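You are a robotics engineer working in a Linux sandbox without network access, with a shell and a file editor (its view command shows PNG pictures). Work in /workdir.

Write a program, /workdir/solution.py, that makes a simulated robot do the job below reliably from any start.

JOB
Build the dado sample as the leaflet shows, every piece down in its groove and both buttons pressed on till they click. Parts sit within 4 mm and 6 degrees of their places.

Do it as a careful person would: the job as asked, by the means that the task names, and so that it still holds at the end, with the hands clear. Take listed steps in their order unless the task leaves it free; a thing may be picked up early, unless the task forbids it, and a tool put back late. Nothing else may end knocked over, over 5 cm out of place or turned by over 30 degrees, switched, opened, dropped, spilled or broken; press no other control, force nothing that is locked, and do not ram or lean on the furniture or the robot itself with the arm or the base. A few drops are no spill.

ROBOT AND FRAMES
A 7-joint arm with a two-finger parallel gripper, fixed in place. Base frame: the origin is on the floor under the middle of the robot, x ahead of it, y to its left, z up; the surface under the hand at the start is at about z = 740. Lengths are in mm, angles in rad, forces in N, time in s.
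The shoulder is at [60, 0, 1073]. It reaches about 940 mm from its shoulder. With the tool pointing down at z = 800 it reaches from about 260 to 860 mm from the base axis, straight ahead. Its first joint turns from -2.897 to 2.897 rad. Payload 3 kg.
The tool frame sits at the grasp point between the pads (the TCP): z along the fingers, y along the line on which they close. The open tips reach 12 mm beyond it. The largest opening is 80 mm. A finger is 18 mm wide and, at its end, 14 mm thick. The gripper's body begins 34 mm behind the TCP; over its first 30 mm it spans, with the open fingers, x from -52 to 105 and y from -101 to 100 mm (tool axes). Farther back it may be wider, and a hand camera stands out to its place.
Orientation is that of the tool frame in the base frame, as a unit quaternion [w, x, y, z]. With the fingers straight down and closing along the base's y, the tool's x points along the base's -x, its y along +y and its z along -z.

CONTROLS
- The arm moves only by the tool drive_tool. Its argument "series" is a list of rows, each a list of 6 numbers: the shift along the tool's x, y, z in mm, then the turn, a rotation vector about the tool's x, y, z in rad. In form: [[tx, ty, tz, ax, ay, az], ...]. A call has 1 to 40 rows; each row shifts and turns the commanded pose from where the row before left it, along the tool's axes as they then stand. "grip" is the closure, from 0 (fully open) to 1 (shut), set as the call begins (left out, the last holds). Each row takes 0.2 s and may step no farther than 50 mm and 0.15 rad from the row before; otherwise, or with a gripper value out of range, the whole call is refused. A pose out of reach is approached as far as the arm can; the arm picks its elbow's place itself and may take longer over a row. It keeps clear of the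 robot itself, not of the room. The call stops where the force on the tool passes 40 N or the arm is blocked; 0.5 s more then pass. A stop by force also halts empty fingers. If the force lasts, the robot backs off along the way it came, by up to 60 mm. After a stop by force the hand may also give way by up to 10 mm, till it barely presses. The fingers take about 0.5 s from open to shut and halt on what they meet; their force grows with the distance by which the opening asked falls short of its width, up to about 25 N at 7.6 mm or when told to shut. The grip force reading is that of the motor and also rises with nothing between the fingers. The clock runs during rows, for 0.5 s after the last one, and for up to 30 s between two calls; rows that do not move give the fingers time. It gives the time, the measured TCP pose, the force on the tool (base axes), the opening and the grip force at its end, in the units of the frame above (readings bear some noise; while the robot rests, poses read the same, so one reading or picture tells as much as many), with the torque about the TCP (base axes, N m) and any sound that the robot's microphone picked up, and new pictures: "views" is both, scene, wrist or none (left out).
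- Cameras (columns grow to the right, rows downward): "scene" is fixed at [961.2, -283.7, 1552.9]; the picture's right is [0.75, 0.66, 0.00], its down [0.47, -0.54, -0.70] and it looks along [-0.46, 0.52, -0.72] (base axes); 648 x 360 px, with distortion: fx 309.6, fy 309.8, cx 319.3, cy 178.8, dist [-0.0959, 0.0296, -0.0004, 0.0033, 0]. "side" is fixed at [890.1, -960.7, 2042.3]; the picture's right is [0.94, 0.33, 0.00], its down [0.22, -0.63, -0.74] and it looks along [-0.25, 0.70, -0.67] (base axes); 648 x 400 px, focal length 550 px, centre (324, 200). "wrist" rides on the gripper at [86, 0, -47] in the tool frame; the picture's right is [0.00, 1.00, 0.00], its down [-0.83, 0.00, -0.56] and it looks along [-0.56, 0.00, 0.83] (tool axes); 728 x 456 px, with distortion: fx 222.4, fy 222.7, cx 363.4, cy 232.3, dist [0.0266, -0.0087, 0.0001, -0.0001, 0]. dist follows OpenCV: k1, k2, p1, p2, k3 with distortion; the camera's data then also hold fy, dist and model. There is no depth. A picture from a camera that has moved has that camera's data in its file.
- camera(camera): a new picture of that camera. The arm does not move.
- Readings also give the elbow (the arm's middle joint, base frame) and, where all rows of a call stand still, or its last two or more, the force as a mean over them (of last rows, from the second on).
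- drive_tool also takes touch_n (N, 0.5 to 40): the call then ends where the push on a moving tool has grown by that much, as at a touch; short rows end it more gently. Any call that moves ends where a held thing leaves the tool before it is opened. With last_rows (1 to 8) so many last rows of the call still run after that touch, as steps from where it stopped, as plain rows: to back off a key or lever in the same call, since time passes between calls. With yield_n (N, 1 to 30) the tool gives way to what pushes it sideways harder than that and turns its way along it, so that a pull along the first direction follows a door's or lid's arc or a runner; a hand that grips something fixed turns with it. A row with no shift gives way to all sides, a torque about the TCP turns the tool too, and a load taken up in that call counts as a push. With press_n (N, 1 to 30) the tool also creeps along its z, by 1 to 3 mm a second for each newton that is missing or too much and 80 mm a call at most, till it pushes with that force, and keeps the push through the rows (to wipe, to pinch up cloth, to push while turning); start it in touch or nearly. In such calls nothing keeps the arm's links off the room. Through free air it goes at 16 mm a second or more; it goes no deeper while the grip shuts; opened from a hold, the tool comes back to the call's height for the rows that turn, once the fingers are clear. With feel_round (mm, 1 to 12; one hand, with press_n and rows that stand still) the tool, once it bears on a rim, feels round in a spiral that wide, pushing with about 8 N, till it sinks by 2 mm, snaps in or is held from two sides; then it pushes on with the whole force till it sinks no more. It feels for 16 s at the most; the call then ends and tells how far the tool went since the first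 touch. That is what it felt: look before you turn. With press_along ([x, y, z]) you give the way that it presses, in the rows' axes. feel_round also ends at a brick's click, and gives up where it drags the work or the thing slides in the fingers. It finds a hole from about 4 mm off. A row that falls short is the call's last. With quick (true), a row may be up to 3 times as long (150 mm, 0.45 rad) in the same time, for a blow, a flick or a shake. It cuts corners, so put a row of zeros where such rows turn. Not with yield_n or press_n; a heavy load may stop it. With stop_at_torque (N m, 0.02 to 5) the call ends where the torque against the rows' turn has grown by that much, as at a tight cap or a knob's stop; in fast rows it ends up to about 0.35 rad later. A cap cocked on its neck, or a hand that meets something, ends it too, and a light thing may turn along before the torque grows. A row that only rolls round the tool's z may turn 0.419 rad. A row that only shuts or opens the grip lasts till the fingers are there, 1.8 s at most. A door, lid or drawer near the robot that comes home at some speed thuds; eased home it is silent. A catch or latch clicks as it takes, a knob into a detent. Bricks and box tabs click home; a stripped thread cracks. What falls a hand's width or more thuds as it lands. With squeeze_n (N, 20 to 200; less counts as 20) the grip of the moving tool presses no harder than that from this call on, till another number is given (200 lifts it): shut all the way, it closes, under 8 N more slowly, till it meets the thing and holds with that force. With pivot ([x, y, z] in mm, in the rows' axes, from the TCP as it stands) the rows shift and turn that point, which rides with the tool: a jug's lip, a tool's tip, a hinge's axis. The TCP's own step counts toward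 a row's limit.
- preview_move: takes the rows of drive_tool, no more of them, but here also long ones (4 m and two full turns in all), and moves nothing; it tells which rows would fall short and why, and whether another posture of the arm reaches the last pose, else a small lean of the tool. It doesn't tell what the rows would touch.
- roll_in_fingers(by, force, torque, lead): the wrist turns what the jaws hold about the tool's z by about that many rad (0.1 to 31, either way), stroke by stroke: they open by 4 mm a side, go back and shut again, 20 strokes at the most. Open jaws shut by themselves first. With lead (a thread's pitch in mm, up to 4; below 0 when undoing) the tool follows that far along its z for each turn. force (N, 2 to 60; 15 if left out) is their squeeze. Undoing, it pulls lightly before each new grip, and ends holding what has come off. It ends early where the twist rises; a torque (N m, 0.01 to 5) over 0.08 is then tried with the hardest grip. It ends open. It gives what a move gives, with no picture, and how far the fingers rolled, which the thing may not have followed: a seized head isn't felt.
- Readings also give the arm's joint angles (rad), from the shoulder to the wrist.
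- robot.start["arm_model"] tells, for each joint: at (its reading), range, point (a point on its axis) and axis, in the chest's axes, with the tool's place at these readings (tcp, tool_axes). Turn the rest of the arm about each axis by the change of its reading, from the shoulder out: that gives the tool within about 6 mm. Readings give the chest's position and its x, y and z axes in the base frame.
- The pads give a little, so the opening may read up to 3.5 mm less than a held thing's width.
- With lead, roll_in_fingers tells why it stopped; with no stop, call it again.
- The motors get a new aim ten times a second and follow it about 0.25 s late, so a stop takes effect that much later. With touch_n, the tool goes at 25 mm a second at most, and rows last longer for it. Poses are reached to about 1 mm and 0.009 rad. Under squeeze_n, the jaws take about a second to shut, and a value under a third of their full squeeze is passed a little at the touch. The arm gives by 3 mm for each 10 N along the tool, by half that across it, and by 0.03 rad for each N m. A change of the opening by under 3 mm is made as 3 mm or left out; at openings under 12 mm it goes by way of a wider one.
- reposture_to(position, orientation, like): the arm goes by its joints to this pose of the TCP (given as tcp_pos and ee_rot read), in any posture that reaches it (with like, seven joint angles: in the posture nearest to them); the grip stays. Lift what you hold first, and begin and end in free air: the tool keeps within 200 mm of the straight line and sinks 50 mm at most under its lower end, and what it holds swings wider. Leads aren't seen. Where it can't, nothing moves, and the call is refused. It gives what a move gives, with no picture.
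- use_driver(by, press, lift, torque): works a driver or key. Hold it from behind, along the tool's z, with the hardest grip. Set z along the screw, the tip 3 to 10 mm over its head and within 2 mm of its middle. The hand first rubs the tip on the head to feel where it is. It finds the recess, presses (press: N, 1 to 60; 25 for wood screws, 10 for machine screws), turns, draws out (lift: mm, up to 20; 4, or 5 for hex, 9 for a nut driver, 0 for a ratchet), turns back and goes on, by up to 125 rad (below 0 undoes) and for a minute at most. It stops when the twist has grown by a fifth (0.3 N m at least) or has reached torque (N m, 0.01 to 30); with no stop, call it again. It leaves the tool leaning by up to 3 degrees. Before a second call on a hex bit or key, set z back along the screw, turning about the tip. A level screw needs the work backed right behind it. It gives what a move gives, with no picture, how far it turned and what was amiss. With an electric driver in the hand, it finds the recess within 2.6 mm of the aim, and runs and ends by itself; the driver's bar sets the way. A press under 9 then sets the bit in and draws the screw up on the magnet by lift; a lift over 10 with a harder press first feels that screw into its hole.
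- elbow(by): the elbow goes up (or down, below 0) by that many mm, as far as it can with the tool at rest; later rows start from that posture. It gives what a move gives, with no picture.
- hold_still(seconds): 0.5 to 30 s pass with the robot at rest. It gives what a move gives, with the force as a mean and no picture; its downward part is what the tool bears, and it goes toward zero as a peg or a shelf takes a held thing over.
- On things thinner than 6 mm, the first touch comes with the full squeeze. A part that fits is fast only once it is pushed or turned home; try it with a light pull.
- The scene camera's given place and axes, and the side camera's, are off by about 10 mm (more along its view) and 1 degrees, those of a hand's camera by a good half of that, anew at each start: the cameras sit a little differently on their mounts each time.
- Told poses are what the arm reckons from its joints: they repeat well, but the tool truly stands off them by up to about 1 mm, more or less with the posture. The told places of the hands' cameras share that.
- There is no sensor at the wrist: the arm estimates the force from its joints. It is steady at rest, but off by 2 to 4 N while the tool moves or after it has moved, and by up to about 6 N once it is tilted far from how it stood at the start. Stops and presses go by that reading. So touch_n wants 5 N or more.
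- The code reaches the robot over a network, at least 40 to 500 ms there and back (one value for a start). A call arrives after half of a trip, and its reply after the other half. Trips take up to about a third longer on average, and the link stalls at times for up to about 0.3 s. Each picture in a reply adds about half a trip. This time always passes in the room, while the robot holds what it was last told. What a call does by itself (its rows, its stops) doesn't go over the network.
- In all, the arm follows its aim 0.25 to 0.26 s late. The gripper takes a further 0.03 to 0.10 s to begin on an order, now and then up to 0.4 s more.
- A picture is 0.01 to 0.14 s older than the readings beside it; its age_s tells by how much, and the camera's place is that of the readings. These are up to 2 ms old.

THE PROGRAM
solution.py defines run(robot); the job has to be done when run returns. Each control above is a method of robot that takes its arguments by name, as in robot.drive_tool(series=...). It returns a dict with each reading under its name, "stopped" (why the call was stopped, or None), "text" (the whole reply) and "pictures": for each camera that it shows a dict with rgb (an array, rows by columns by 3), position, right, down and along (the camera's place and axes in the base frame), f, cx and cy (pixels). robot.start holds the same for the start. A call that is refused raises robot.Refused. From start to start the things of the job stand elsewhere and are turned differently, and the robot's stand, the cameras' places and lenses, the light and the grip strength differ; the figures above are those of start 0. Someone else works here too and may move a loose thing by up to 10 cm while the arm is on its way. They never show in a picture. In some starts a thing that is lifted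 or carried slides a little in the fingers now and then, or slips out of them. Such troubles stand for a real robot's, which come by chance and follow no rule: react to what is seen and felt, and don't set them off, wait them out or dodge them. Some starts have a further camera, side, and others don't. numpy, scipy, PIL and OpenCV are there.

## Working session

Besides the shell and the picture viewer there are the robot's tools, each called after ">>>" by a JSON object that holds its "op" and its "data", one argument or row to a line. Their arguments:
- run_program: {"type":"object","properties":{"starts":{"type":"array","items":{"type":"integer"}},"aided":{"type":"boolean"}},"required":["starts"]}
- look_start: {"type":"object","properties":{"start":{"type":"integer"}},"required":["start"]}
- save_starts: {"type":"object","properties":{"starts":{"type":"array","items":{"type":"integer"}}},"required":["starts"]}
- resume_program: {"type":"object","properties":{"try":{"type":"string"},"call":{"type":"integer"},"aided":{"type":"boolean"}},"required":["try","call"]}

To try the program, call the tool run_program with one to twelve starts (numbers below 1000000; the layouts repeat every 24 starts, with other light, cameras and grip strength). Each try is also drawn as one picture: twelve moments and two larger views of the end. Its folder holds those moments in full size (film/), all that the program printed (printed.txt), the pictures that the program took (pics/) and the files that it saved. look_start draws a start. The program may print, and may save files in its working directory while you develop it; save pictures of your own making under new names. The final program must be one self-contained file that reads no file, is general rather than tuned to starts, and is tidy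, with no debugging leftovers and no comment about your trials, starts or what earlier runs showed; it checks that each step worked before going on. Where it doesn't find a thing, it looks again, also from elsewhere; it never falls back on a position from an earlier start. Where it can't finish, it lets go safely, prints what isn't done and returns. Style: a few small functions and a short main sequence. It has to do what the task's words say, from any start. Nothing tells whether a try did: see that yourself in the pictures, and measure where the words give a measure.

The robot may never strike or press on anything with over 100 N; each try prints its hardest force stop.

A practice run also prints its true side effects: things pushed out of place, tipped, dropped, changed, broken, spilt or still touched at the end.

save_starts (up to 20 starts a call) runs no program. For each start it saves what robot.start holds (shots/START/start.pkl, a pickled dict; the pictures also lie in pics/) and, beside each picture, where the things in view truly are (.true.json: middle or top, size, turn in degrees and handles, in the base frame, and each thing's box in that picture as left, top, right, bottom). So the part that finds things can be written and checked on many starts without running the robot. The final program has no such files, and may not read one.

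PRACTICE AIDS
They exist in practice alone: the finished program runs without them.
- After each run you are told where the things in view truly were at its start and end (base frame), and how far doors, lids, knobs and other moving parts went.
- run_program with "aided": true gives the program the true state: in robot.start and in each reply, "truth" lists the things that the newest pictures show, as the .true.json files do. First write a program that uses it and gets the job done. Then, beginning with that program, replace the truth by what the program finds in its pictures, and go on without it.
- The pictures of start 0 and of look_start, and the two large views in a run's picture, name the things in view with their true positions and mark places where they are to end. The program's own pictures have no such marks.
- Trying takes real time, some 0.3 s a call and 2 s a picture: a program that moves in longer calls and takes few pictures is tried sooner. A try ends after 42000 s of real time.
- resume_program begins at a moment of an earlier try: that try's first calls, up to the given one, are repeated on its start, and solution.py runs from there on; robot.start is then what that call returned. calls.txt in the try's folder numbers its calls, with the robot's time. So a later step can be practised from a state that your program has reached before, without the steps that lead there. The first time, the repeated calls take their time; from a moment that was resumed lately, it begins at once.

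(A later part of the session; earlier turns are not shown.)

```bash
cd /workdir && cat src/j_work.py
```

```text
# ---------------------------------------------------------------- looking round

SURVEY = [(0, -90, 6, 90), (-360, -80, 18, 90), (-340, -20, 7, 0), (-100, -80, 16, -90), (130, -20, 32, 90),
          (340, -20, 7, 180), (360, -80, 18, 90)]  # x and y of what is looked at, the camera's lean and its bearing
OTHER_VIEWS = sorted(itertools.product((0, 15, -15, 30), (0, 30, -30, 60, -60, 100, -100, 140, -140, 180), (0, 50, 100, 180)),
                     key=lambda change: np.abs(change) @ (2, 1, 0.7))
STORE = {SKIRTING: -92, SHOE: -136, TOP_RAIL: -184, CHAIR_RAIL: -238.5}
UNSEEN = Boxes.of([(*TABLE_SPAN[:4], 0, 260)])


class Trouble(Exception):
    """Something didn't go as planned."""


def demand(condition, complaint):
    if not condition:
        raise Trouble(complaint)


def bearing_of(way):
    return np.degrees(np.arctan2(way[1], way[0]))


class Scout:
    """Takes the hand's camera round and keeps the bench's account of things true."""

    def __init__(self, robot):
        self.arm, self.held, self.grasp = Arm(robot), None, None
        pictures = [Picture(data, self.arm.pose, 80) for data in robot.start["pictures"].values()]
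        self.bench = Bench(spot_board(pictures)[0], pictures)

    def hazards(self):
        """All that stands about, with much, little and no room round each loose part in case it has been moved."""
        loose = [apply(part.pose, part.kind.shape.corners) for part in self.bench.loose(self.held)]
        return [Boxes.join([self.bench.boxes(self.held),
                            Boxes.of([np.c_[corners.min(0) - (room, room, 0), corners.max(0) + (room, room, 0)] for corners in loose if room])])
                for room in (90, 30, 0)]

    def aim(self, target, lean, bearing, distance, hazards, hiders=NOTHING):
        """Points the camera at a target from about that side, or from as near to that as the arm can get."""
        arm = self.arm
        for boxes, (tip, turn, further) in itertools.product((hiders, NOTHING), OTHER_VIEWS):
            tool = arm.looking(target, lean + tip, bearing + turn, distance + further)
            hand = hand_boxes(80).at(tool)
            if min(hand.gap(hazards[0]), hand.gap(ROBOT_FOOT)) < 25 or boxes.hides(apply(tool, arm.camera[:3, 3]), target[None])[0]:
                continue
            if arm.joints.strain(arm.joints.posture(tool)) < 0.7 and arm.travel(tool, hazards):
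                return True
        return False

    def survey(self, turn=0):
        """Pictures of the whole table from well above it."""
        kit = self.bench.kit
        hazards = [UNSEEN.at(kit).grown(-less) for less in (0, 70)] + self.hazards() * bool(self.bench.parts)
        self.arm.grip(80)
        pictures = [self.arm.picture() for x, y, lean, bearing in SURVEY
                    if self.aim(apply(kit, (x, y, 0)), lean, bearing + turn + bearing_of(kit[:3, 0]), 430, hazards)]
        demand(len(pictures) > 2, "the arm can't get round the table")
        return pictures

    def find_kit(self):
        """Finds the board, and from its edges how the camera really sits. Gives the pictures that this took."""
        for turn in (0, 25, -25):
            pictures = self.survey(turn)
            rough = spot_board(pictures)[0]
            mount, kit, merit = max((calibrate(pictures, rough @ frame(y * Y)) for y in (-15, 0, 15)), key=lambda fit: fit[2])
            self.bench = Bench(kit, pictures)
            LOG(self, 'kit', None, None, len(pictures), '%.2f' % merit, delta(np.eye(4), mount), delta(rough, kit))
            if merit > 0.2:
                self.arm.mount = mount
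                for picture in pictures:
                    picture.pose = picture.pose @ mount
                return pictures
        raise Trouble("the board isn't to be seen")

    def take_stock(self):
        """Finds the leaflet and the parts, and has a closer look at those that don't show well."""
        pictures, doubtful = self.find_kit(), []
        bench = self.bench
        bench.parts = [Part(BEADBOARD, bench.kit @ frame((x, y, 0))) for x in (-RACK_X, RACK_X) for y in RACK_YS]
        for kind in (LEAFLET, SKIRTING, CHAIR_RAIL, TOP_RAIL, SHOE, POST, POST, PLINTH, PLINTH, BUTTON, BUTTON):
            part = Part(kind, bench.kit @ frame(STORE[kind] * Y) if kind in STORE else None)
            (sure, part.pose), part.pictures = search(bench, part, pictures, bench.spots(kind), 4), pictures
            bench.parts.append(part)
            if sure < LIKELY + 0.3 and kind is not LEAFLET:
                doubtful.append(part)
            LOG(self, 'stock', None, part, '%.1f' % sure, where(self, kind, part.pose))
        LOG(self, 'survey', pictures, None)
        self.locate_all(doubtful)

    def locate_all(self, parts):
        """Parts that aren't found now are looked for again when they are needed."""
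        for part in parts:
            try:
                self.locate(part)
            except Trouble as trouble:
                print("Going on:", trouble)

    def look(self, near_base=False):
        """A picture whose place has been set right by the kit's edges in it, and the tool's place with it."""
        picture, bench = self.arm.picture(), self.bench
        if self.held:
            self.held.pose = picture.tool @ self.grasp
        self.arm.drift = bench.register(picture, near_base, self.held)
        picture.move(self.arm.drift)
        if self.held:
            self.held.pose = picture.tool @ self.grasp
        return picture

    def locate(self, part):
        """Finds the part from close by and from three sides, looking further afield if it has gone."""
        bench, distance = self.bench, 150 + 0.35 * part.kind.shape.size.max()
        self.arm.grip(80)
        for turn in (0, 25, -25, 40):
            if part.pose is None:
                sure, part.pose = search(bench, part, self.survey(turn), bench.spots(part.kind), 5)
                LOG(self, 'sought', None, part, '%.1f' % sure, where(self, part.kind, part.pose))
            was, spots = part.middle, bench.spots(part.kind)
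            part.pictures = [self.look() for side in (-70, 0, 70)
                             if self.aim(was, 25, bearing_of(was) + side + turn, distance, self.hazards(), bench.boxes(part))]
            near = spots[np.linalg.norm((spots - was)[:, :2], axis=1) < 170]
            sure, part.pose = search(bench, part, part.pictures, near, 3) if part.pictures else (0, part.pose)
            LOG(self, 'locate', part.pictures, part, '%.1f' % sure, where(self, part.kind, part.pose), 'moved %.1f' % np.linalg.norm(part.middle - was))
            if sure < LIKELY:
                part.pose = None
            elif np.linalg.norm(part.middle - was) < 40:
                part.pose, part.checked = part.kind.unrolled(part.pose), part.checked + 1
                return
        raise Trouble(f"a {part.kind.name} isn't to be found")

    def make_sure(self, part):
        """Locates a part that is lost, or that looks much the same either way up and hasn't been seen from close by."""
        if part.pose is None or part.kind in (PLINTH, CHAIR_RAIL, BUTTON) and not part.checked:
            self.locate(part)

    def look_at_held(self, near_base, slack=0.35):
        """Finds how the part sits between the pads. False if it doesn't show."""
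        picture, part = self.look(near_base), self.held
        merit, pose = in_hand(self.bench, part, picture, slack)
        change = delta(np.eye(4), inv(picture.tool) @ pose @ inv(self.grasp))  # DEV
        if merit > 0.22:
            part.pose, self.grasp = pose, inv(picture.tool) @ pose
        LOG(self, 'held', picture, part, '%.2f' % merit, change, self.bench.note, 'base %.2f' % self.bench.merit, delta(np.eye(4), self.bench.own), delta(picture.tool, self.arm.told))
        return merit > 0.22

    def find_base(self):
        """Looks whether the base is still where it was."""
        bench = self.bench
        for distance in (420, 260):
            if self.aim(apply(bench.base, 30 * Z), 25, bearing_of(bench.base[:3, 1]), distance, self.hazards()):
                picture = self.look(True)
                LOG(self, 'base', picture, None, '%.2f' % bench.merit, delta(bench.kit, bench.base))


# ---------------------------------------------------------------- the work

PECKS = [(0.5 * k ** 0.5 * np.sin(2.4 * k), 0.5 * k ** 0.5 * np.cos(2.4 * k), 0) for k in (0, *range(2, 18))]  # a sunflower


def squared(grasp, planned):
    """The part's pose in the hand once the pads have centred it and laid it flat."""
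    off = grasp @ inv(planned)
    return frame(off[:3, 3] * (1, 0, 1), rotvec(off) * Y) @ planned


class Builder(Scout):
    """Moves the parts."""

    def go(self, tool):
        load = self.held.kind.shape.bulk.at(self.grasp) if self.held else NOTHING
        hazards = self.hazards() + [self.bench.boxes(self.held).grown(-10)]
        demand(self.arm.travel(tool, hazards, load), self.arm.reply["stopped"] or "there is no way for the arm")

    def lower(self, by, force=6):
        """Goes straight down, till something is touched at the latest."""
        steps = between(self.arm.pose, shifted(self.arm.pose, -by * Z), 1.5)
        self.arm.drive(steps[:4] + steps[4:-7:3] + steps[4:][-7:], touch_n=force)
        self.check_hold()

    def check_hold(self):
        demand(not self.held or self.arm.opening > self.held.kind.shape.size.min() - 4, "a part has left the fingers")

    def clearance(self, part, tool):
        """How far the tool has to be raised for the fingers to be well above the part."""
        return max(45, part.boxes.corners()[:, 2].max() + 20 - finger_boxes(40).at(tool).corners()[:, 2].min())

    def hover(self, part, move):
        """Goes over the part and looks again. False if it isn't as the move takes it to be."""
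        planned, tool = part.pose, part.pose @ move.like @ move.hold.tool
        self.go(shifted(tool, self.clearance(part, tool) * Z))
        picture = self.look()
        merit, pose = fitted(self.bench, part, planned, [*part.pictures, picture], (6, 4, 3, 2, 1.5))
        near = shown(part.kind.shape, pose, [picture], self.bench.boxes(part))
        LOG(self, 'hover', picture, part, '%.2f %.2f' % (merit, near), delta(planned, pose))
        if near < 0.25 / 3 ** part.checked - 0.01:
            self.locate(part)
            return False
        part.pose, part.pictures = pose, [*part.pictures, picture]
        return part.kind.same(pose, planned, 5)

    def pick(self, part, move):
        arm, hold = self.arm, move.hold
        part.pose = part.pose @ move.like
        tool = part.pose @ hold.tool
        part.misses.append(tool)
        arm.grip(room_for(tool, hold.width, self.bench.boxes(part))[0])
        along_pads = unit(Z - tool[2, 1] * tool[:3, 1])
        arm.settle(shifted(tool, (self.clearance(part, tool) - 12) * along_pads), within=0.6)
        arm.drive([*between(arm.pose, tool), tool], touch_n=6)
        LOG(self, 'down', None, part, delta(tool, arm.pose), arm.reply['stopped'], '%.1f' % arm.opening)
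        demand(apart(arm.pose, tool)[0] < 2.5, f"the fingers don't get round the {part.kind.name}")
        arm.grip(0)
        LOG(self, 'grip', None, part, delta(tool, arm.pose), '%.1f' % arm.opening, arm.reply['gripper_force'])
        demand(abs(arm.opening - hold.width + 1) < 3.5, f"the fingers have missed the {part.kind.name}")
        part.pictures, part.misses = [], []
        self.held, self.grasp = part, squared(inv(arm.pose) @ part.pose, inv(hold.tool))
        demand(arm.rise(30), f"the {part.kind.name} doesn't come up")

    def underside(self, place):
        """The corners, in the tool's frame, that the held part stands on at that place."""
        corners = self.held.kind.shape.corners
        heights = apply(place, corners)[:, 2]
        return apply(self.grasp, corners[heights < heights.min() + 1])

    def heights(self, place):
        """How far these corners are above that place."""
        corners = self.underside(place)
        return (apply(self.arm.pose, corners) - apply(place @ inv(self.grasp), corners))[:, 2]

    def come_over(self, place, height, within):
        self.arm.settle(shifted(place, height * Z) @ inv(self.grasp), self.underside(place), within)

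    def carry(self, place, height, near_base):
        self.go(shifted(place, height * Z) @ inv(self.grasp))
        self.check_hold()
        shows = self.look_at_held(near_base, 0.8)
        hand = hand_boxes(self.arm.opening).at(place @ inv(self.grasp))
        demand((shows or self.held.kind is BUTTON or not near_base) and hand.gap(self.bench.boxes(self.held)) > -2.5,
               f"the {self.held.kind.name} has slid too far in the fingers")

    def put_down(self, place):
        self.carry(place, 25, False)
        self.come_over(place, 10, 0.6)
        self.lower(self.heights(place).min() + 6)
        LOG(self, 'floor', None, self.held, delta(place, self.arm.pose @ self.grasp), bool(self.arm.reply['stopped']))
        demand(self.heights(place).min() < 9, f"the {self.held.kind.name} doesn't get down to its rest")
        self.let_go()

    def enter(self, seat, mouth, stop, pecks):
        """Takes the held part through a mouth down to a stop (heights above its seat) by small tries. Gives the one that went."""
        arm, part, base = self.arm, self.held, self.bench
        for peck in pecks:
            height = self.heights(base.base @ seat).min()
            if height < mouth + 6:
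                arm.drive([shifted(arm.pose, (mouth + 9 - height) * Z)])
                self.look_at_held(True)
            place = base.base @ seat
            self.lower(self.heights(place).min() - mouth - 4)
            self.come_over(place @ frame(peck), mouth + 2.5, 0.25)
            before = delta(place, arm.pose @ self.grasp)  # DEV
            self.lower(mouth + 2.5 - (stop or -4))
            touched = arm.reply['stopped']  # DEV
            if part.kind.long:
                self.look_at_held(True)
            LOG(self, 'peck', None, part, mouth, np.round(peck[:2], 1), before, '->', delta(place, arm.pose @ self.grasp), '%.1f' % self.heights(place).max(), bool(touched))
            if self.heights(place).max() < min(stop + 6 if stop else 10, mouth - 2.5):
                return peck
        raise Trouble(f"the {part.kind.name} doesn't go in")

    def insert(self, place, mouths):
        """Carries the held part over its place on the base, takes it down through the mouths above that, and lets go."""
        seat, pecks = inv(self.bench.base) @ place, PECKS
        self.carry(place, mouths[0] + 22, True)
        for mouth, stop in zip(mouths, [mouth + 5 for mouth in mouths[1:]] + [0]):
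            went = self.enter(seat, mouth, stop, pecks)
            pecks = sorted(PECKS, key=lambda peck: peck != went)
        lever = (self.arm.pose[:3, 3] - place[:3, 3]) @ place[:3, 0]
        if abs(lever) > 30:  # draws a rail's far end off the groove's rim, should it ride there
            self.arm.drive([shifted(self.arm.pose, np.sign(lever) * by * place[:3, 0] + 0.5 * Z) for by in (1, 2, 2, 0.8, 0.8)])
        self.let_go()

    def let_go(self):
        arm, part = self.arm, self.held
        part.pose, part.checked, self.held = arm.pose @ self.grasp, 0, None
        arm.grip(room_for(arm.pose, arm.opening + 0.5, self.bench.boxes(part))[0])
        arm.rise(self.clearance(part, arm.pose))

    def shove(self, shove):
        """Slides a part that the fingers can't get round, by pushing it or with the fingertips pressed on it."""
        arm = self.arm
        arm.grip(shove.opening)
        self.go(shifted(shove.tool, 45 * Z))
        self.look()
        arm.settle(shifted(shove.tool, 12 * Z), within=0.6)
        arm.drive(between(arm.pose, shifted(shove.tool, -shove.press * Z), 1), touch_n=6)
        force = dict(press_n=shove.press, press_along=(-arm.pose[2, :3]).tolist()) if shove.press else dict(touch_n=12)
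        arm.drive(between(arm.pose, shifted(arm.pose, shove.shift), 2), **force)
        LOG(self, 'shove', None, None, shove.press, shove.shift, delta(shove.tool, arm.pose), arm.reply['stopped'])
        arm.drive([shifted(arm.pose, 4 * (Z if shove.press else -unit(shove.shift)))])
        arm.rise(50)

    def rake(self, stroke):
        """Slides a part that is beyond the hand's reach with the far end of the held rail, and puts the rail down."""
        arm = self.arm
        self.carry(stroke.place, 25, False)
        self.come_over(stroke.place, 0, 1)
        LOG(self, 'set', self.look(), self.held, delta(stroke.place, arm.pose @ self.grasp), arm.reply['stopped'])
        arm.drive(between(arm.pose, shifted(arm.pose, stroke.shift), 4), touch_n=12)
        LOG(self, 'rake', self.look(), self.held, stroke.shift, delta(stroke.place, arm.pose @ self.grasp), arm.reply['stopped'])
        arm.drive([shifted(arm.pose, -8 * unit(stroke.shift))])
        self.check_hold()
        self.set_down()

    def slide(self, part, planner, goals, rests):
        """Shifts a part that can't be taken where it lies, and finds it again."""
        slide = planner.first_shove(goals, rests) or next((
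            stroke for stroke in planner.strokes(goals, rests)
            if self.take(stroke.rake, [(stroke.place, 0)], pinned=(part,), holds=[stroke.hold])), None)
        demand(slide, f"there is no way to take the {part.kind.name}")
        if self.held:
            self.rake(slide)
        else:
            self.shove(slide)
        part.pose = shifted(part.pose, 0.8 * slide.shift)
        self.locate(part)

    def park(self, part, keep_clear=NOTHING, pinned=()):
        """Puts a part aside, the same way up, and outside the room before the base if it can. False if there is no way."""
        self.make_sure(part)
        rests = [(rest, cost + extra) for room, extra in ((WORK_ROOM.at(self.bench.kit), 0), (NOTHING, 8))
                 for rest, cost in rests_for(self.bench, part, Boxes.join([keep_clear, room])) if rest[2, :3] @ part.pose[2, :3] > 0.8]
        move = self.take(part, rests, 0, keep_clear, pinned)
        if move:
            self.put_down(move.place)
        return bool(move)

    def take(self, part, goals, mouth=0, keep_clear=NOTHING, pinned=(), holds=()):
        """Picks a part up so that it can go to one of the goals, and gives that move.

        It goes by way of rests if need be, and moves aside what is in the way, but for the pinned.
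        """
        bench, stuck = self.bench, []
        for _ in range(14):
            self.make_sure(part)
            planner = Planner(self.arm.joints, bench, part, bench.loose(part, *pinned, *stuck), mouth, holds)
            rests = rests_for(bench, part, keep_clear)
            move = planner.first_move(part.pose, goals, rests)
            LOG(self, 'plan', None, part, move and plan_words(self, part, move))
            if not move and pinned:
                return None
            if not move and not part.checked:
                self.locate(part)
            elif not move:
                self.slide(part, planner, goals, rests)
            elif move.blockers:
                if not self.park(move.blockers[0], Boxes.join([keep_clear, move.room.grown(15)]), (*pinned, part)):
                    stuck.append(move.blockers[0])
            elif self.hover(part, move):
                self.pick(part, move)
                if move.last:
                    return move
                self.put_down(move.place)
        raise Trouble(f"the {part.kind.name} doesn't get to its place")

    def remote(self, part):
        """Whether a small part lies where the work will bar the way to it, or a button at arm's length."""
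        return part.pose is not None and (part.kind in (PLINTH, BUTTON) and BEHIND.at(self.bench.kit).hides(TABLE_Z * Z, part.middle[None])[0]
                                          or part.kind is BUTTON and np.linalg.norm(part.middle[:2]) > 820)

    def fetch(self, part):
        """Brings such a part to the front before the work begins."""
        for _ in range(3):
            if self.remote(part):
                try:
                    self.park(part)
                except Trouble as trouble:
                    print("Trying again:", trouble)
                    self.recover()

    def set_down(self):
        """Puts the held part on a rest, or else on whatever is under it."""
        arm, part = self.arm, self.held
        arm.rise(30)
        rest = Planner(arm.joints, self.bench, part, holds=[Hold(inv(self.grasp), arm.opening, 0)]).best_rest(rests_for(self.bench, part))
        try:
            demand(rest is not None, "there is no rest")
            self.put_down(rest)
        except Trouble:
            if arm.opening > 5:
                arm.drive(between(arm.pose, shifted(arm.pose, -400 * Z)), touch_n=6)
                self.let_go()

    def recover(self):
        """Gets the hand free after some trouble, and finds what it has lost."""
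        if self.held and self.arm.opening > 5:
            self.set_down()
        lost, self.held = self.held, None
        self.arm.grip(max(self.arm.opening, 20))
        self.arm.rise(60)
        if lost:
            self.seek_dropped(lost)

    def seek_dropped(self, part):
        """Finds where a part has landed, looking first under the hand, and whatever it has knocked away."""
        bench, part.pose, part.checked = self.bench, self.arm.pose @ self.grasp, 0
        floor = ground(bench.boxes(part), part.middle[None])[0]
        part.pose = shifted(part.pose, (floor - part.boxes.corners()[:, 2].min()) * Z)
        near = [other for other in bench.loose(part) if other.boxes.gap(part.boxes, 130) < 130]
        self.locate_all([part])
        self.locate_all([other for other in near if judged(bench, other, other.pose, Clues(bench, other, part.pictures))[0] < LIKELY])

    def stand_up(self, button):
        """Turns a button that lies on its head or its side onto its foot."""
        for _ in range(5):
            if not button.checked:
                self.locate(button)
            if button.pose[2, 2] > 0.8:
                return
            self.put_down(self.take(button, next_faces(self.bench, button)).place)
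        raise Trouble("a button won't stand up")

    def press(self, button, home, clicks):
        """Presses a button on with the shut fingers, harder each time, till there has been one more click."""
        arm, top = self.arm, apply(home, BUTTON.shape.size[2] * Z)
        tools = [tips_at(top, turned(Z, bearing_of(home[:3, 0]) + yaw) @ turned(Y, 180 + lean), 0)
                 for yaw in range(0, 360, 90) for lean in (0, 12, -12, 24, -24)]
        tool = min(tools, key=lambda T: arm.joints.strain(arm.joints.posture(shifted(T, 45 * Z))) + 40 * T[2, 2] + apart(T, arm.pose)[1] / 200)
        arm.grip(0)
        self.go(shifted(tool, 25 * Z))
        for force in (15, 26, 40):
            if arm.clicks == clicks:
                arm.settle(shifted(tool, 10 * Z), within=0.6)
                arm.drive(between(arm.pose, shifted(tool, -29 * Z), 1.1), touch_n=force)
                LOG(self, 'press', None, button, force, delta(tool, arm.pose), arm.reply['ft_force'], arm.reply.get('heard'))
                arm.rise(12)
        arm.rise(45)
        demand(arm.clicks > clicks, "a button doesn't click")

    def sits(self, part, home):
        """Whether the part is seen to be down in its place, rather than riding on a rim with one end or both."""
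        bench, shape = self.bench, part.kind.shape
        for side in (None, 0, 35, -35)[int(part.kind.long):]:
            if side is not None:
                self.aim(part.middle, 50, bearing_of(bench.base[:3, 1]) + side, 150 + shape.size[0] / 5, self.hazards())
            picture, hiders, fits = self.look(True), bench.boxes(part), []
            for up, tip, roll in [(0, 0, 0), (4, 1, 0), (4, -1, 0), (8, 0, 0)] + [(2.5, 0, 0.37), (2.5, 0, -0.37)] * (part.kind is SHOE):
                pose = home @ frame(up * Z, (roll, tip * 8 / max(shape.size[0], 200), 0))
                pose = align([(shape, pose)], [picture], hiders, frame(part.middle), [0.7] * 3 + [0.01] * 3, (5, 4, 3, 2, 1.5)) @ pose
                fits.append((shown(shape, pose, [picture], hiders) - 0.004 * up, pose))
            merit, pose = max(fits, key=lambda fit: fit[0])
            LOG(self, 'after', picture, part, side, '%.2f' % merit, delta(home, pose), *('%.2f' % fit[0] for fit in fits), 'base %.2f' % bench.merit, delta(bench.kit, bench.base))
            if merit > 0.3 and part.kind.down_in(pose, home):
                return True
        return False

    def fit(self, kind, foot, mouths):
        """One step of the leaflet."""
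        bench, clicks = self.bench, self.arm.clicks

        def home():
            return bench.base @ frame(foot)
        part = min((p for p in bench.parts if p.kind is kind and not p.seated),
                   key=lambda p: 1e4 if p.pose is None else np.linalg.norm(p.middle - home()[:3, 3]))
        for attempt in range(9):
            try:
                if attempt:
                    self.find_base()
                    self.locate(part)
                if not attempt or not kind.down_in(part.pose, home() @ frame(2.5 * (kind is BUTTON) * Z)):
                    if kind is BUTTON:
                        self.stand_up(part)
                    self.insert(self.take(part, [(home() @ like, 0) for like in kind.alike], mouths[0]).place, mouths)
                    demand(kind is BUTTON or self.sits(part, min((home() @ like for like in kind.alike), key=lambda T: apart(T, part.pose)[1])),
                           f"the {kind.name} doesn't sit in its place")
                if kind is BUTTON:
                    self.press(part, home(), clicks)
                part.pose, part.seated = home(), True
                return
            except Trouble as trouble:
                print("Trying again:", trouble)
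                self.recover()
        raise Trouble(f"the {kind.name} can't be fitted")
```

```bash
cd /workdir && cut -c1-220 runs/037_start46/log.txt | tail -45; cat t77.py; cat runs/037_start46/printed.txt | tail -5
```

```text
 404  853 #32 held top r 0.45 [0.1 0.0 -0.2|-1 24 1] 0.49/0.42/0.45 0.45/0.34/0.41 0.52/0.43/0.48 -2.8 [2.4 0.0 1.7|-0 30 1] base 0.00 [-0.0 0.0 0.0|0 -0 -0] [0.4 -0.1 0.0|-2 2 -0]
 412  860    floor top r [0.2 -0.5 -0.3|-5 -2 -1] True
 431  887 #35 locate post 3.3 @(200,100,3) tilt 90 yaw 82 moved 24.9
 432  887    plan post []
Trying again: there is no way to take the post
 449  908 #36 base  0.40 [-0.1 0.0 -0.0|-0 0 -0]
 452  913 #37 base  0.41 [-0.1 0.1 -0.0|-0 0 0]
 463  930 #40 locate post 3.6 @(200,100,3) tilt 90 yaw 81 moved 0.0
 464  930    plan post []
Trying again: there is no way to take the post
 481  949 #41 base  0.38 [-0.1 -0.0 -0.0|-0 0 0]
 484  954 #42 base  0.41 [-0.1 0.1 -0.0|-0 0 0]
 495  969 #45 locate post 3.6 @(200,100,3) tilt 90 yaw 82 moved 0.1
 496  969    plan post []
Trying again: there is no way to take the post
 513  988 #46 base  0.39 [0.0 -0.1 -0.0|-0 0 -0]
 516  993 #47 base  0.40 [-0.3 0.2 -0.0|-0 0 0]
 526 1008 #50 locate post 3.6 @(200,100,3) tilt 90 yaw 82 moved 0.0
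 527 1008    plan post []
Trying again: there is no way to take the post
 545 1028 #51 base  0.40 [-0.1 -0.0 -0.0|-0 0 -0]
 548 1032 #52 base  0.40 [-0.1 0.1 -0.0|-0 0 0]
 559 1048 #55 locate post 3.7 @(200,100,3) tilt 90 yaw 82 moved 0.1
 560 1048    plan post []
Trying again: there is no way to take the post
 578 1068 #56 base  0.39 [-0.1 -0.1 -0.0|-0 0 -0]
 581 1072 #57 base  0.42 [-0.1 0.0 -0.0|-0 0 0]
 593 1089 #60 locate post 3.6 @(200,100,3) tilt 90 yaw 82 moved 0.1
 593 1089    plan post []
Trying again: there is no way to take the post
 612 1109 #61 base  0.39 [-0.1 -0.1 -0.0|-0 0 -1]
 615 1114 #62 base  0.42 [-0.1 0.1 -0.0|-0 0 -0]
 626 1130 #65 locate post 3.6 @(200,100,3) tilt 90 yaw 82 moved 0.0
 627 1130    plan post []
Trying again: there is no way to take the post
 644 1149 #66 base  0.39 [-0.0 -0.1 -0.0|-0 0 -0]
 646 1154 #67 base  0.41 [-0.1 0.1 -0.0|-0 0 -0]
 656 1171 #70 locate post 3.6 @(200,100,3) tilt 90 yaw 82 moved 0.1
 657 1171    plan post []
Trying again: there is no way to take the post
 673 1191 #71 base  0.36 [-0.1 -0.0 -0.0|-0 0 -0]
 676 1196 #72 base  0.42 [-0.1 -0.0 -0.0|-0 0 -0]
 686 1211 #75 locate post 3.7 @(200,100,3) tilt 90 yaw 82 moved 0.1
 686 1211    plan post []
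Trying again: there is no way to take the post
# rake planning on the recorded failures
from rec import *
for run,n in (('032_start35',27),('032_start46',37)):
    B,part,p=revive(run,n);b=B.bench;t0=time.time()
    goals=[r for r in rests_for(b,part) if r[0][2,:3]@part.pose[2,:3]>.8] if part.kind is BUTTON else [(b.base@frame((-156,0,8))@l,0) for l in POST.alike]
    P=Planner(B.arm.joints,b,part,b.loose(part));s=next(P.strokes(goals,rests_for(b,part)),None);K=inv(b.kit)
    print(run,part.middle,'%.0fs'%(time.time()-t0),s and (K[:3,:3]@s.shift,(K@s.place)[:3,0],apply(K@s.place,(136,0,0)),s.hold.tool[:3,[0,2]].T,B.arm.joints.posture(s.place@s.hold.tool)))
    builder.fit(*step)
    ~~~~~~~~~~~^^^^^^^
  File "solution.py", line 1865, in fit
    raise Trouble(f"the {kind.name} can't be fitted")
<run_path>.Trouble: the post can't be fitted
```

```bash
cd /workdir && cat src/b2_kit.py src/b3_parts.py src/c_arm.py src/g_arm.py
```

```text
# ---------------------------------------------------------------- the kit (mm; x along the base, y to its back, z up from the board)

def both_ends(span):
    return [span, (-span[1], -span[0], *span[2:])]


TABLE_Z, BOARD_THICK = 740.0, 12.0
RACK_X, RACK_YS = 265.0, (-200, -140, -80, -20)
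BOARD_SPAN = (-430, 430, -265, 65, -BOARD_THICK, 0)
TABLE_SPAN = (-610, 610, -322, 505, -BOARD_THICK - 40, -BOARD_THICK)
BOARD = Shape([BOARD_SPAN])
FITTINGS = Shape(
    [BOARD_SPAN, *both_ends((235, 295, -225, 25, 0, 18)), *both_ends((334.5, 386.5, -98, -62, 0, 14)),
     *both_ends((334.5, 386.5, -16, 36, 0, 22))],
    [*[s for y in RACK_YS for s in both_ends((244, 286, y - 6.6, y + 6.6, 0, 18))],
     *both_ends((344.2, 376.6, -88.6, -71.4, 0, 14)), *both_ends((351, 370, -2.6, 22.6, 0, 22))], pitch=4,
    bulk=both_ends((98, 122, -85.4, -79, 0, 13)) + both_ends((98, 122, -105, -98.6, 0, 13)))
BASE = Shape(
    [(-185, 185, -55, 40, 0, 30)],
    [(-146.5, 146.5, -6.6, 6.6, 18, 30), (-136.8, 136.8, -23, -9.8, 20, 30), (-133.8, 133.8, -41, -25.8, 25, 30),
     *both_ends((146.5, 165.5, -12.5, 12.5, 8, 30)), *both_ends((139.9, 172.1, -35.6, -18.4, 20, 30))], pitch=3)


class Kind:
    """A sort of part. Its origin is the middle of its foot, z is up and its front looks to -y.

    spots: x, y and z values of where the pads may sit. alike: turns that leave it as it was.
    flips: turns after which it fills about the same room. faces: the ways in which it comes to rest.
    ends: the ways in which it only just stands.
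    """

    def __init__(self, name, colour, shape, spots=(), alike=(), lean=None):
        self.name, self.colour, self.shape, self.spots, self.round = name, colour, shape, spots, len(alike) > 1
        self.long = shape.size[0] > 100
        self.alike, self.flips = [np.eye(4)] + [self.about_middle(turn) for turn in alike], [np.eye(4)]
        for R in () if lean else Rotation.create_group("O").as_matrix():
            flip = self.about_middle(frame(rot=R))
            if np.abs(np.abs(R) @ shape.size - shape.size).max() < 6.5 and not any(self.same(flip, f) for f in self.flips):
                self.flips.append(flip)
        ups = [turned(X, lean)] if lean else [turned(X, a) for a in (0, 90, 180, 270)] + [turned(Y, 90), turned(Y, 270)]
        self.faces = [up[:3, :3] for up in ups if lean or self.round or self.footing(up) > 1 / 12]
        self.ends = [up[:3, :3] for up in ups if self.long and 1 / 25 < self.footing(up) <= 1 / 12]

    def footing(self, turn):
        """The angle by which the part, put down turned like this, may be tipped before it falls over."""
        corners = apply(turn, self.shape.corners - self.shape.middle)
        foot = corners[corners[:, 2] < corners[:, 2].min() + 0.1, :2]
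        margin = min(*foot.max(0), *-foot.min(0))
        return (margin > 3.5) * margin / corners[:, 2].max()

    def same(self, A, B, mm=3.0, degrees=10.0):
        """Whether two poses of such a part are as good as one."""
        A, B = (T @ frame(self.shape.middle) for T in (A, B))
        if self.round:
            return apart(A, B)[0] < mm and A[:3, 2] @ B[:3, 2] > np.cos(np.radians(degrees))
        return any(np.less(apart(A @ frame(rot=like[:3, :3]), B), (mm, degrees)).all() for like in self.alike)

    def down_in(self, pose, home):
        """Whether a part in this pose is at home with all of its foot."""
        rise = (apply(pose, self.shape.corners) - home[:3, 3]) @ home[:3, 2]
        return self.same(pose, home, 4, 6) and rise.max() < self.shape.size[2] + 3

    def unrolled(self, pose):
        """The same pose, with a round part that lies on its side turned so that its x axis is level."""
        on_side = self.round and abs(pose[2, 2]) < 0.8
        return pose @ turned(Z, on_side * np.degrees(np.arctan2(-pose[2, 0], pose[2, 1])))

    def about_middle(self, turn):
        return frame(self.shape.middle) @ turn @ frame(-self.shape.middle)


SHOE = Kind("shoe moulding", "cream",
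            Shape(hulls=[prism([(7, 0), (-7, 0), (-7, 9), (-4.4, 14.4), (1.6, 18.3), (7, 19)], 133)], pitch=1.5),
            ((52, -52, 80, -80), (-3.5,), (15.5, 11)))
SKIRTING = Kind("skirting board", "green",
                Shape(hulls=[prism([(6, 0), (-6, 0), (-6, 38.3), (2, 48), (6, 48)], 136)], pitch=1.5,
                      bulk=[(-136, 136, -6, 6, 0, 41), (-136, 136, -3.8, 6, 41, 44.5), (-136, 136, -1, 6, 44.5, 48)]),
                ((55, -55, 85, -85), (-4.5, 4.5), (35, 24)))
POST = Kind("post", "cream",
            Shape([(-18, 18, -15, 15, 22, 150), (-9, 9, -12, 12, 0, 22)], both_ends((9, 18, -6.5, 6.5, 22, 150)),
                  [lathe([(5, 150), (5, 175.5), (3, 178)])], pitch=2),
            ((0, -10, 10, -17, 17), (0, -7, 7, -14, 14), (144, 120, 95, 65, 40, 26)), [turned(Z, 180)])
PLINTH = Kind("plinth block", "green",
              Shape(hulls=[prism([(6, 0), (-6, 0)], 13.5) + prism([(8, 2), (-8, 2), (-8, 59), (8, 59)], 15.5)
                           + prism([(5, 62), (-5, 62)], 12.3)], pitch=2),
              ((0, -7, 7, -15, 15), (0, -4, 4, -7.5, 7.5), (52, 56, 44, 31, 18, 7)), [turned(Z, 180)])
BEADBOARD = Kind("beadboard", "green",
                 Shape([(-20.2, 6, -6, 6, 0, 122), (6, 15.2, -4.3, 4.3, 0, 122), (15.2, 20.2, -1.9, 1.9, 0, 122)],
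                       [(-20.2, -14.7, -2.6, 2.6, 0, 122)],
                       [[(x, side * y, z) for x, y in ((7.6, 6), (12, 6), (15.1, 4.2)) for side in (-1, 1) for z in (0, 122)]], pitch=2),
                 ((-2, -7, 4, -16, 11), (0, -4, 4, -7.5, 7.5), (108, 115, 96, 80, 61, 119)), [turned(X, 180)])
TOP_RAIL = Kind("top rail", "cream",
                Shape([(-136.5, 136.5, -12, 12, 0, 28), (-145, 145, -5.5, 5.5, 14, 28)], [(-136.5, 136.5, -6.6, 6.6, 0, 10)],
                      pitch=2),
                ((55, -55, 85, -85), (-4, 4), (17, 21, 9)), [turned(Z, 180)])
CHAIR_RAIL = Kind("chair rail", "green",
                  Shape(hulls=[prism([(18, 0), (-17, 0), (-28, 9.3), (-28, 14.3), (-23.7, 18), (18, 18)], 185)],
                        holes=[(x, 0, z, 5.8, up) for x in (-156, 156) for z, up in ((18, 1), (0, -1))]),
                  ((0,), (-5,), (12, 15, 18, 20, 6, 0)))
BUTTON = Kind("button", "red",
              Shape(hulls=[lathe([(11, 0), (11, 12.6), (10.6, 13.6), (7.4, 16.9), (6.5, 17.3)])], holes=[(0, 0, 0, 5, -1)]),
              ((0,), (0, -3, 3, -6, 6), (11.5, 14, 6.5, 3, 16.5, 0, -3)), [turned(Z, angle) for angle in range(30, 360, 30)])
LEAFLET = Kind("leaflet", "paper", Shape([(-210, 210, 0, 297, -2, 0), (-2, 2, -6, 0, -2, 0)], pitch=10), lean=60)


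# The leaflet's steps: what, where its foot belongs, and the heights above that at which it enters something.
STEPS = [(SHOE, (0, -33.4, 25), (5,)), (SKIRTING, (0, -16.4, 20), (10,)),
         *[(POST, (x, 0, 8), (38, 22)) for x in (-156, 156)], *[(PLINTH, (x, -27, 20), (138, 10)) for x in (-156, 156)],
         (BEADBOARD, (-126, 0, 18), (140, 12)), *[(BEADBOARD, (x, 0, 18), (122, 12)) for x in range(-90, 91, 36)],
         (BEADBOARD, (126, 0, 18), (140, 122, 12)), (TOP_RAIL, (0, 0, 130), (28, 14)), (CHAIR_RAIL, (0, 0, 158), (28,)),
         *[(BUTTON, (x, 0, 176), (10,)) for x in (-156, 156)]]


# ---------------------------------------------------------------- the arm

HEAD, WRIST_OFFSET = 207.0, 88.0  # the sixth joint lies this far behind and beside the TCP
ROBOT_FOOT = Boxes.of([(-150, 200, -150, 150, 0, 1250)])
PALM = Boxes.of([(-21, 21, -102, 102, -46, -34), (-26, 26, -104, 104, -62, -46), (-32, 32, -104, 104, -105, -62),
                 (-52, -30, -18, 18, -84, -41), (70, 108, -18, 18, -80, -38), (20, 90, -8, 8, -108, -58),
                 (-45, 45, -45, 45, -165, -100), (-33, 33, -100, 0, -145, -100)])
OPEN_TIPS = Shape(hulls=[list(itertools.product((8.98, 9), (49.2 * side, 54.15 * side), (-5.7, 9.3))) for side in (-1, 1)],
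                  pitch=2)


def finger_boxes(opening):
    rows = []
    for side in (-1, 1):
        for half, inner, outer, z0, z1 in ((9, 0, 14.5, -6, 12), (10, 1, 21, -13, -6), (10.5, 3, 27, -36, -13)):
            rows.append((-half, half, side * (opening / 2 + inner), side * (opening / 2 + outer), z0, z1))
    return Boxes.of(rows)


def tips_at(point, turn, opening):
    """The tool's pose, turned like this, that has the middle of the fingers' lowest face or edge at a point."""
    tips = finger_boxes(opening).at(turn).corners()
    return shifted(turn, point - tips[tips[:, 2] < tips[:, 2].min() + 0.1].mean(0))


@functools.lru_cache
def hand_boxes(opening):
    return Boxes.join([PALM, finger_boxes(opening)])


class Kinematics:
    """The arm's joints, from the model that the robot tells."""

    def __init__(self, start):
        model = start["arm_model"]
        chest = frame(start["chest position"], np.array(start["chest axes"]).T)
        self.at = np.array(model["at"])
        self.low, self.high = np.array(model["range"]).T
        self.points = apply(chest, model["point"])
        self.axes = unit(np.array(model["axis"]) @ chest[:3, :3].T)
        self.tool = chest @ frame(model["tcp"], Rotation.from_matrix(np.array(model["tool_axes"]).T).as_matrix())

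    def chain(self, q):
        """The tool's pose and each joint's point and axis."""
        T, points, axes = np.eye(4), [], []
        for p, a, angle in zip(self.points, self.axes, q - self.at):
            points.append(T[:3, :3] @ p + T[:3, 3])
            axes.append(T[:3, :3] @ a)
            step = frame(rot=a * angle)
            step[:3, 3] = p - step[:3, :3] @ p
            T = T @ step
        return T @ self.tool, np.array(points), np.array(axes)

    def margin(self, q):
        return min((q - self.low).min(), (self.high - q).min())

    def solve(self, goal, q, easing=0):
        """Joint angles near q that reach the goal, drawn off their limits for some rounds; None if there are none."""
        q = np.array(q, float)
        for k in range(easing + 20):
            T, points, axes = self.chain(q)
            miss = np.r_[(goal[:3, 3] - T[:3, 3]) / 300, cv2.Rodrigues(goal[:3, :3] @ T[:3, :3].T)[0][:, 0]]
            if np.abs(miss).max() < 2e-3 and k >= easing:
                return q
            J = np.r_[np.cross(axes, T[:3, 3] - points).T / 300, axes.T]
            back = J.T @ inv(J @ J.T + 1e-3 * np.eye(6))
            ease = np.maximum(self.low + 0.35 - q, 0) - np.maximum(q - self.high + 0.35, 0)
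            ease[2] -= 0.2 * q[2]
            step = back @ miss + (ease - back @ J @ ease) * (k < easing)
            q = np.clip(q + step / max(1, np.abs(step).max() / 0.5), self.low, self.high)
        return None

    def within_reach(self, tools):
        """Whether the stretched arm, 717 mm from shoulder to wrist, would get to these tool poses."""
        head = tools[..., :3, 3] - HEAD * tools[..., :3, 2] - self.points[1]
        along = (head * tools[..., :3, 2]).sum(-1)
        return np.hypot(np.sqrt((head ** 2).sum(-1) - along ** 2) - WRIST_OFFSET, along) < 717

    def posture(self, goal):
        """Joint angles, with the elbow up, for a tool pose; None if it is out of reach."""
        wrist = apply(goal, -HEAD * Z) - self.points[1]
        q = np.array([np.arctan2(wrist[1], wrist[0]), 0.3, 0, 1.9, 0, 0.8, 0])
        twist = (inv(self.chain(q)[0]) @ goal)[:3, :3]
        roll = np.arctan2(twist[1, 0] - twist[0, 1], twist[0, 0] + twist[1, 1])
        middle = (self.low[6] + self.high[6]) / 2
        q[6] = np.clip((roll - middle + np.pi) % (2 * np.pi) - np.pi + middle, self.low[6], self.high[6])
        return self.solve(goal, q, 10) if self.within_reach(goal) else None

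    def strain(self, q):
        """How awkward a posture is, with the elbow swung out or a joint near its end; infinite if it won't do."""
        return np.inf if q is None or self.margin(q) < 0.08 else abs(q[2]) + 8 * max(0, 0.25 - self.margin(q))

    def links(self, q):
        """Boxes round the wrist and the forearm."""
        T, points, axes = self.chain(q)
        head, forearm = apply(T, -HEAD * Z), unit(np.cross(axes[5], axes[4]))
        wrist_axes = np.c_[np.cross(axes[5], axes[6]), axes[5], axes[6]]
        return Boxes(np.array([head, points[5], points[5] - 130 * axes[4]]),
                     np.array([wrist_axes, wrist_axes, np.c_[forearm, axes[4], axes[5]]]),
                     np.array([(48, 65, 58), (52, 95, 55), (58, 170, 105)], float))


def paced(poses, stride):
    """Some of the closely spaced poses, so that a move starts and ends gently, and a pause."""
    n = int(len(poses) / stride) + 1
    t = np.arange(1, n + 1) / n
    return [poses[int(k)] for k in np.ceil((3 - 2 * t) * t * t * len(poses) - 1e-9) - 1] + [poses[-1]]


def stepped(a, b, pitch):
    """Evenly spaced joint angles from a (left out) to b."""
    return np.linspace(a, b, int(np.ceil(np.abs(b - a).max() / pitch)) + 1)[1:]


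class Arm:
    """The robot with what has been learnt of it: where its camera sits and how far its readings are off."""

    def __init__(self, robot):
        self.robot, self.reply, self.joints = robot, robot.start, Kinematics(robot.start)
        self.drift, self.mount, self.clicks = np.eye(4), np.eye(4), 0
        self.camera = inv(self.told) @ camera_pose(robot.start["pictures"]["wrist"])

    @property
    def told(self):
        w, x, y, z = self.reply["ee_rot"]
        return frame(self.reply["tcp_pos"], Rotation.from_quat([x, y, z, w]).as_matrix())

    @property
    def pose(self):
        return self.drift @ self.told

    @property
    def opening(self):
        return self.reply["gripper_width"]

    def drive(self, aims, **options):
        """Leads the tool through these poses. False if it was stopped or fell short."""
        poses = [self.pose]
        for aim in aims:
            poses += between(poses[-1], aim, 48, 8.3)
        steps = [inv(a) @ b for a, b in zip(poses, poses[1:])]
        for k in range(0, len(steps), 40):
            rows = [[*step[:3, 3].tolist(), *rotvec(step).tolist()] for step in steps[k:k + 40]]
            self.reply = self.robot.drive_tool(series=rows, **options)
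            self.clicks += any(sound in str(self.reply.get("heard")) for sound in ("snap", "click"))
            if self.reply["stopped"] or apart(self.pose, poses[k + len(rows)])[0] > 15:
                return False
        return True

    def follow(self, legs, stride=7, **options):
        return self.drive([pose for leg in legs for pose in paced(leg, stride)], **options)

    def rise(self, by):
        return self.follow([between(self.pose, shifted(self.pose, by * Z))])

    def grip(self, opening):
        self.drive([self.pose], grip=float(np.clip(1 - opening / 80, 0, 1)), squeeze_n=60)

    def settle(self, goal, points=((0, 0, 0),), within=0.25):
        """Brings points that ride with the tool to their places. The joints stick, so each try comes from a little above."""
        for k in range(12):
            misses = apply(goal, points) - apply(self.pose, points)
            miss = misses.mean(0)
            askew = k < 6 and (apart(self.pose, goal)[1] > 0.35 or np.abs(misses - miss)[:, :2].max() > 1.5 * within)
            if np.abs(miss * (1, 1, 0.4)).max() < within and not askew:
                return
            aim = goal if askew else shifted(self.pose, miss)
            if not self.drive([shifted(aim, 2.5 * Z), aim, aim], touch_n=10):
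                return

    def picture(self):
        """A picture from the hand. Its place is taken from the tool's, with which the camera's told place doesn't quite agree."""
        self.reply = {**self.reply, **self.robot.camera(camera="wrist")}
        data = self.reply["pictures"]["wrist"]
        tool = frame(self.reply["tcp_pos"], (camera_pose(data) @ inv(self.camera))[:3, :3])
        picture = Picture(data, tool, self.opening)
        picture.pose = tool @ self.camera @ self.mount
        return picture

    def looking(self, target, lean, bearing, distance):
        """The tool's pose that points the camera at a target, leaning from straight down towards a bearing."""
        view = turned(Z, bearing) @ turned(Y, -lean) @ frame(rot=np.c_[Y, X, -Z])
        return frame(target) @ view @ frame((0, 0, -distance)) @ inv(self.camera)

    def crossing(self, goal, obstacles, load):
        """Postures from over the tool to over the goal, on the lowest way that keeps arm and load well clear."""
        joints, body = self.joints, Boxes.join([hand_boxes(self.opening), load])

        def clear(q):
            hand = body.at(joints.chain(q)[0])
            return min(hand.gap(ROBOT_FOOT), Boxes.join([hand, joints.links(q)]).gap(obstacles)) > 20
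        ends, ways = [np.array(self.reply["joint angles"]), None], []
        for height in np.arange(min(self.pose[2, 3], goal[2, 3]), TABLE_Z + 560, 20):
            higher = [joints.posture(shifted(T, max(0, height - T[2, 3]) * Z)) for T in (self.pose, goal)]
            ends = [new if np.isfinite(joints.strain(new)) else old for old, new in zip(ends, higher)]
            if all(q is not None and clear(q) for q in ends):
                ways += [(height + 1500 * lift, np.array(ends) - lift * np.eye(7)[1], ends) for lift in (0, 0.15, 0.3, 0.5)]
                ways.sort(key=lambda way: way[0])
            while ways and (ways[0][0] <= height or height >= TABLE_Z + 540):
                _, lifted, (first, last) = ways.pop(0)
                knots = [first, *lifted, last]
                if all(clear(q) for a, b in zip(knots, knots[1:]) for q in stepped(a, b, 0.06)):
                    return [first] + [q for a, b in zip(knots, knots[1:]) for q in stepped(a, b, 0.8)]
        return None

    def travel(self, goal, hazards, load=NOTHING):
        """Goes up, across and straight down to the goal, clear of the widest hazards that leave a way. False if it can't."""
        way = next(filter(None, (self.crossing(goal, obstacles, load) for obstacles in hazards)), None)
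        risen = way is not None and self.rise(self.joints.chain(way[0])[0][2, 3] - self.pose[2, 3])
        if way is None or self.reply["stopped"]:
            return False
        for q in way[int(risen):]:
            T = self.joints.chain(q)[0]
            x, y, z, w = Rotation.from_matrix(T[:3, :3]).as_quat().tolist()
            try:
                self.reply = self.robot.reposture_to(position=T[:3, 3].tolist(), orientation=[w, x, y, z], like=q.tolist())
            except self.robot.Refused as refusal:
                print("REFUSED", refusal, q, self.reply["joint angles"])  # DEV
                return False
            if self.reply["stopped"]:
                return False
        return self.follow([between(self.pose, goal)])
```

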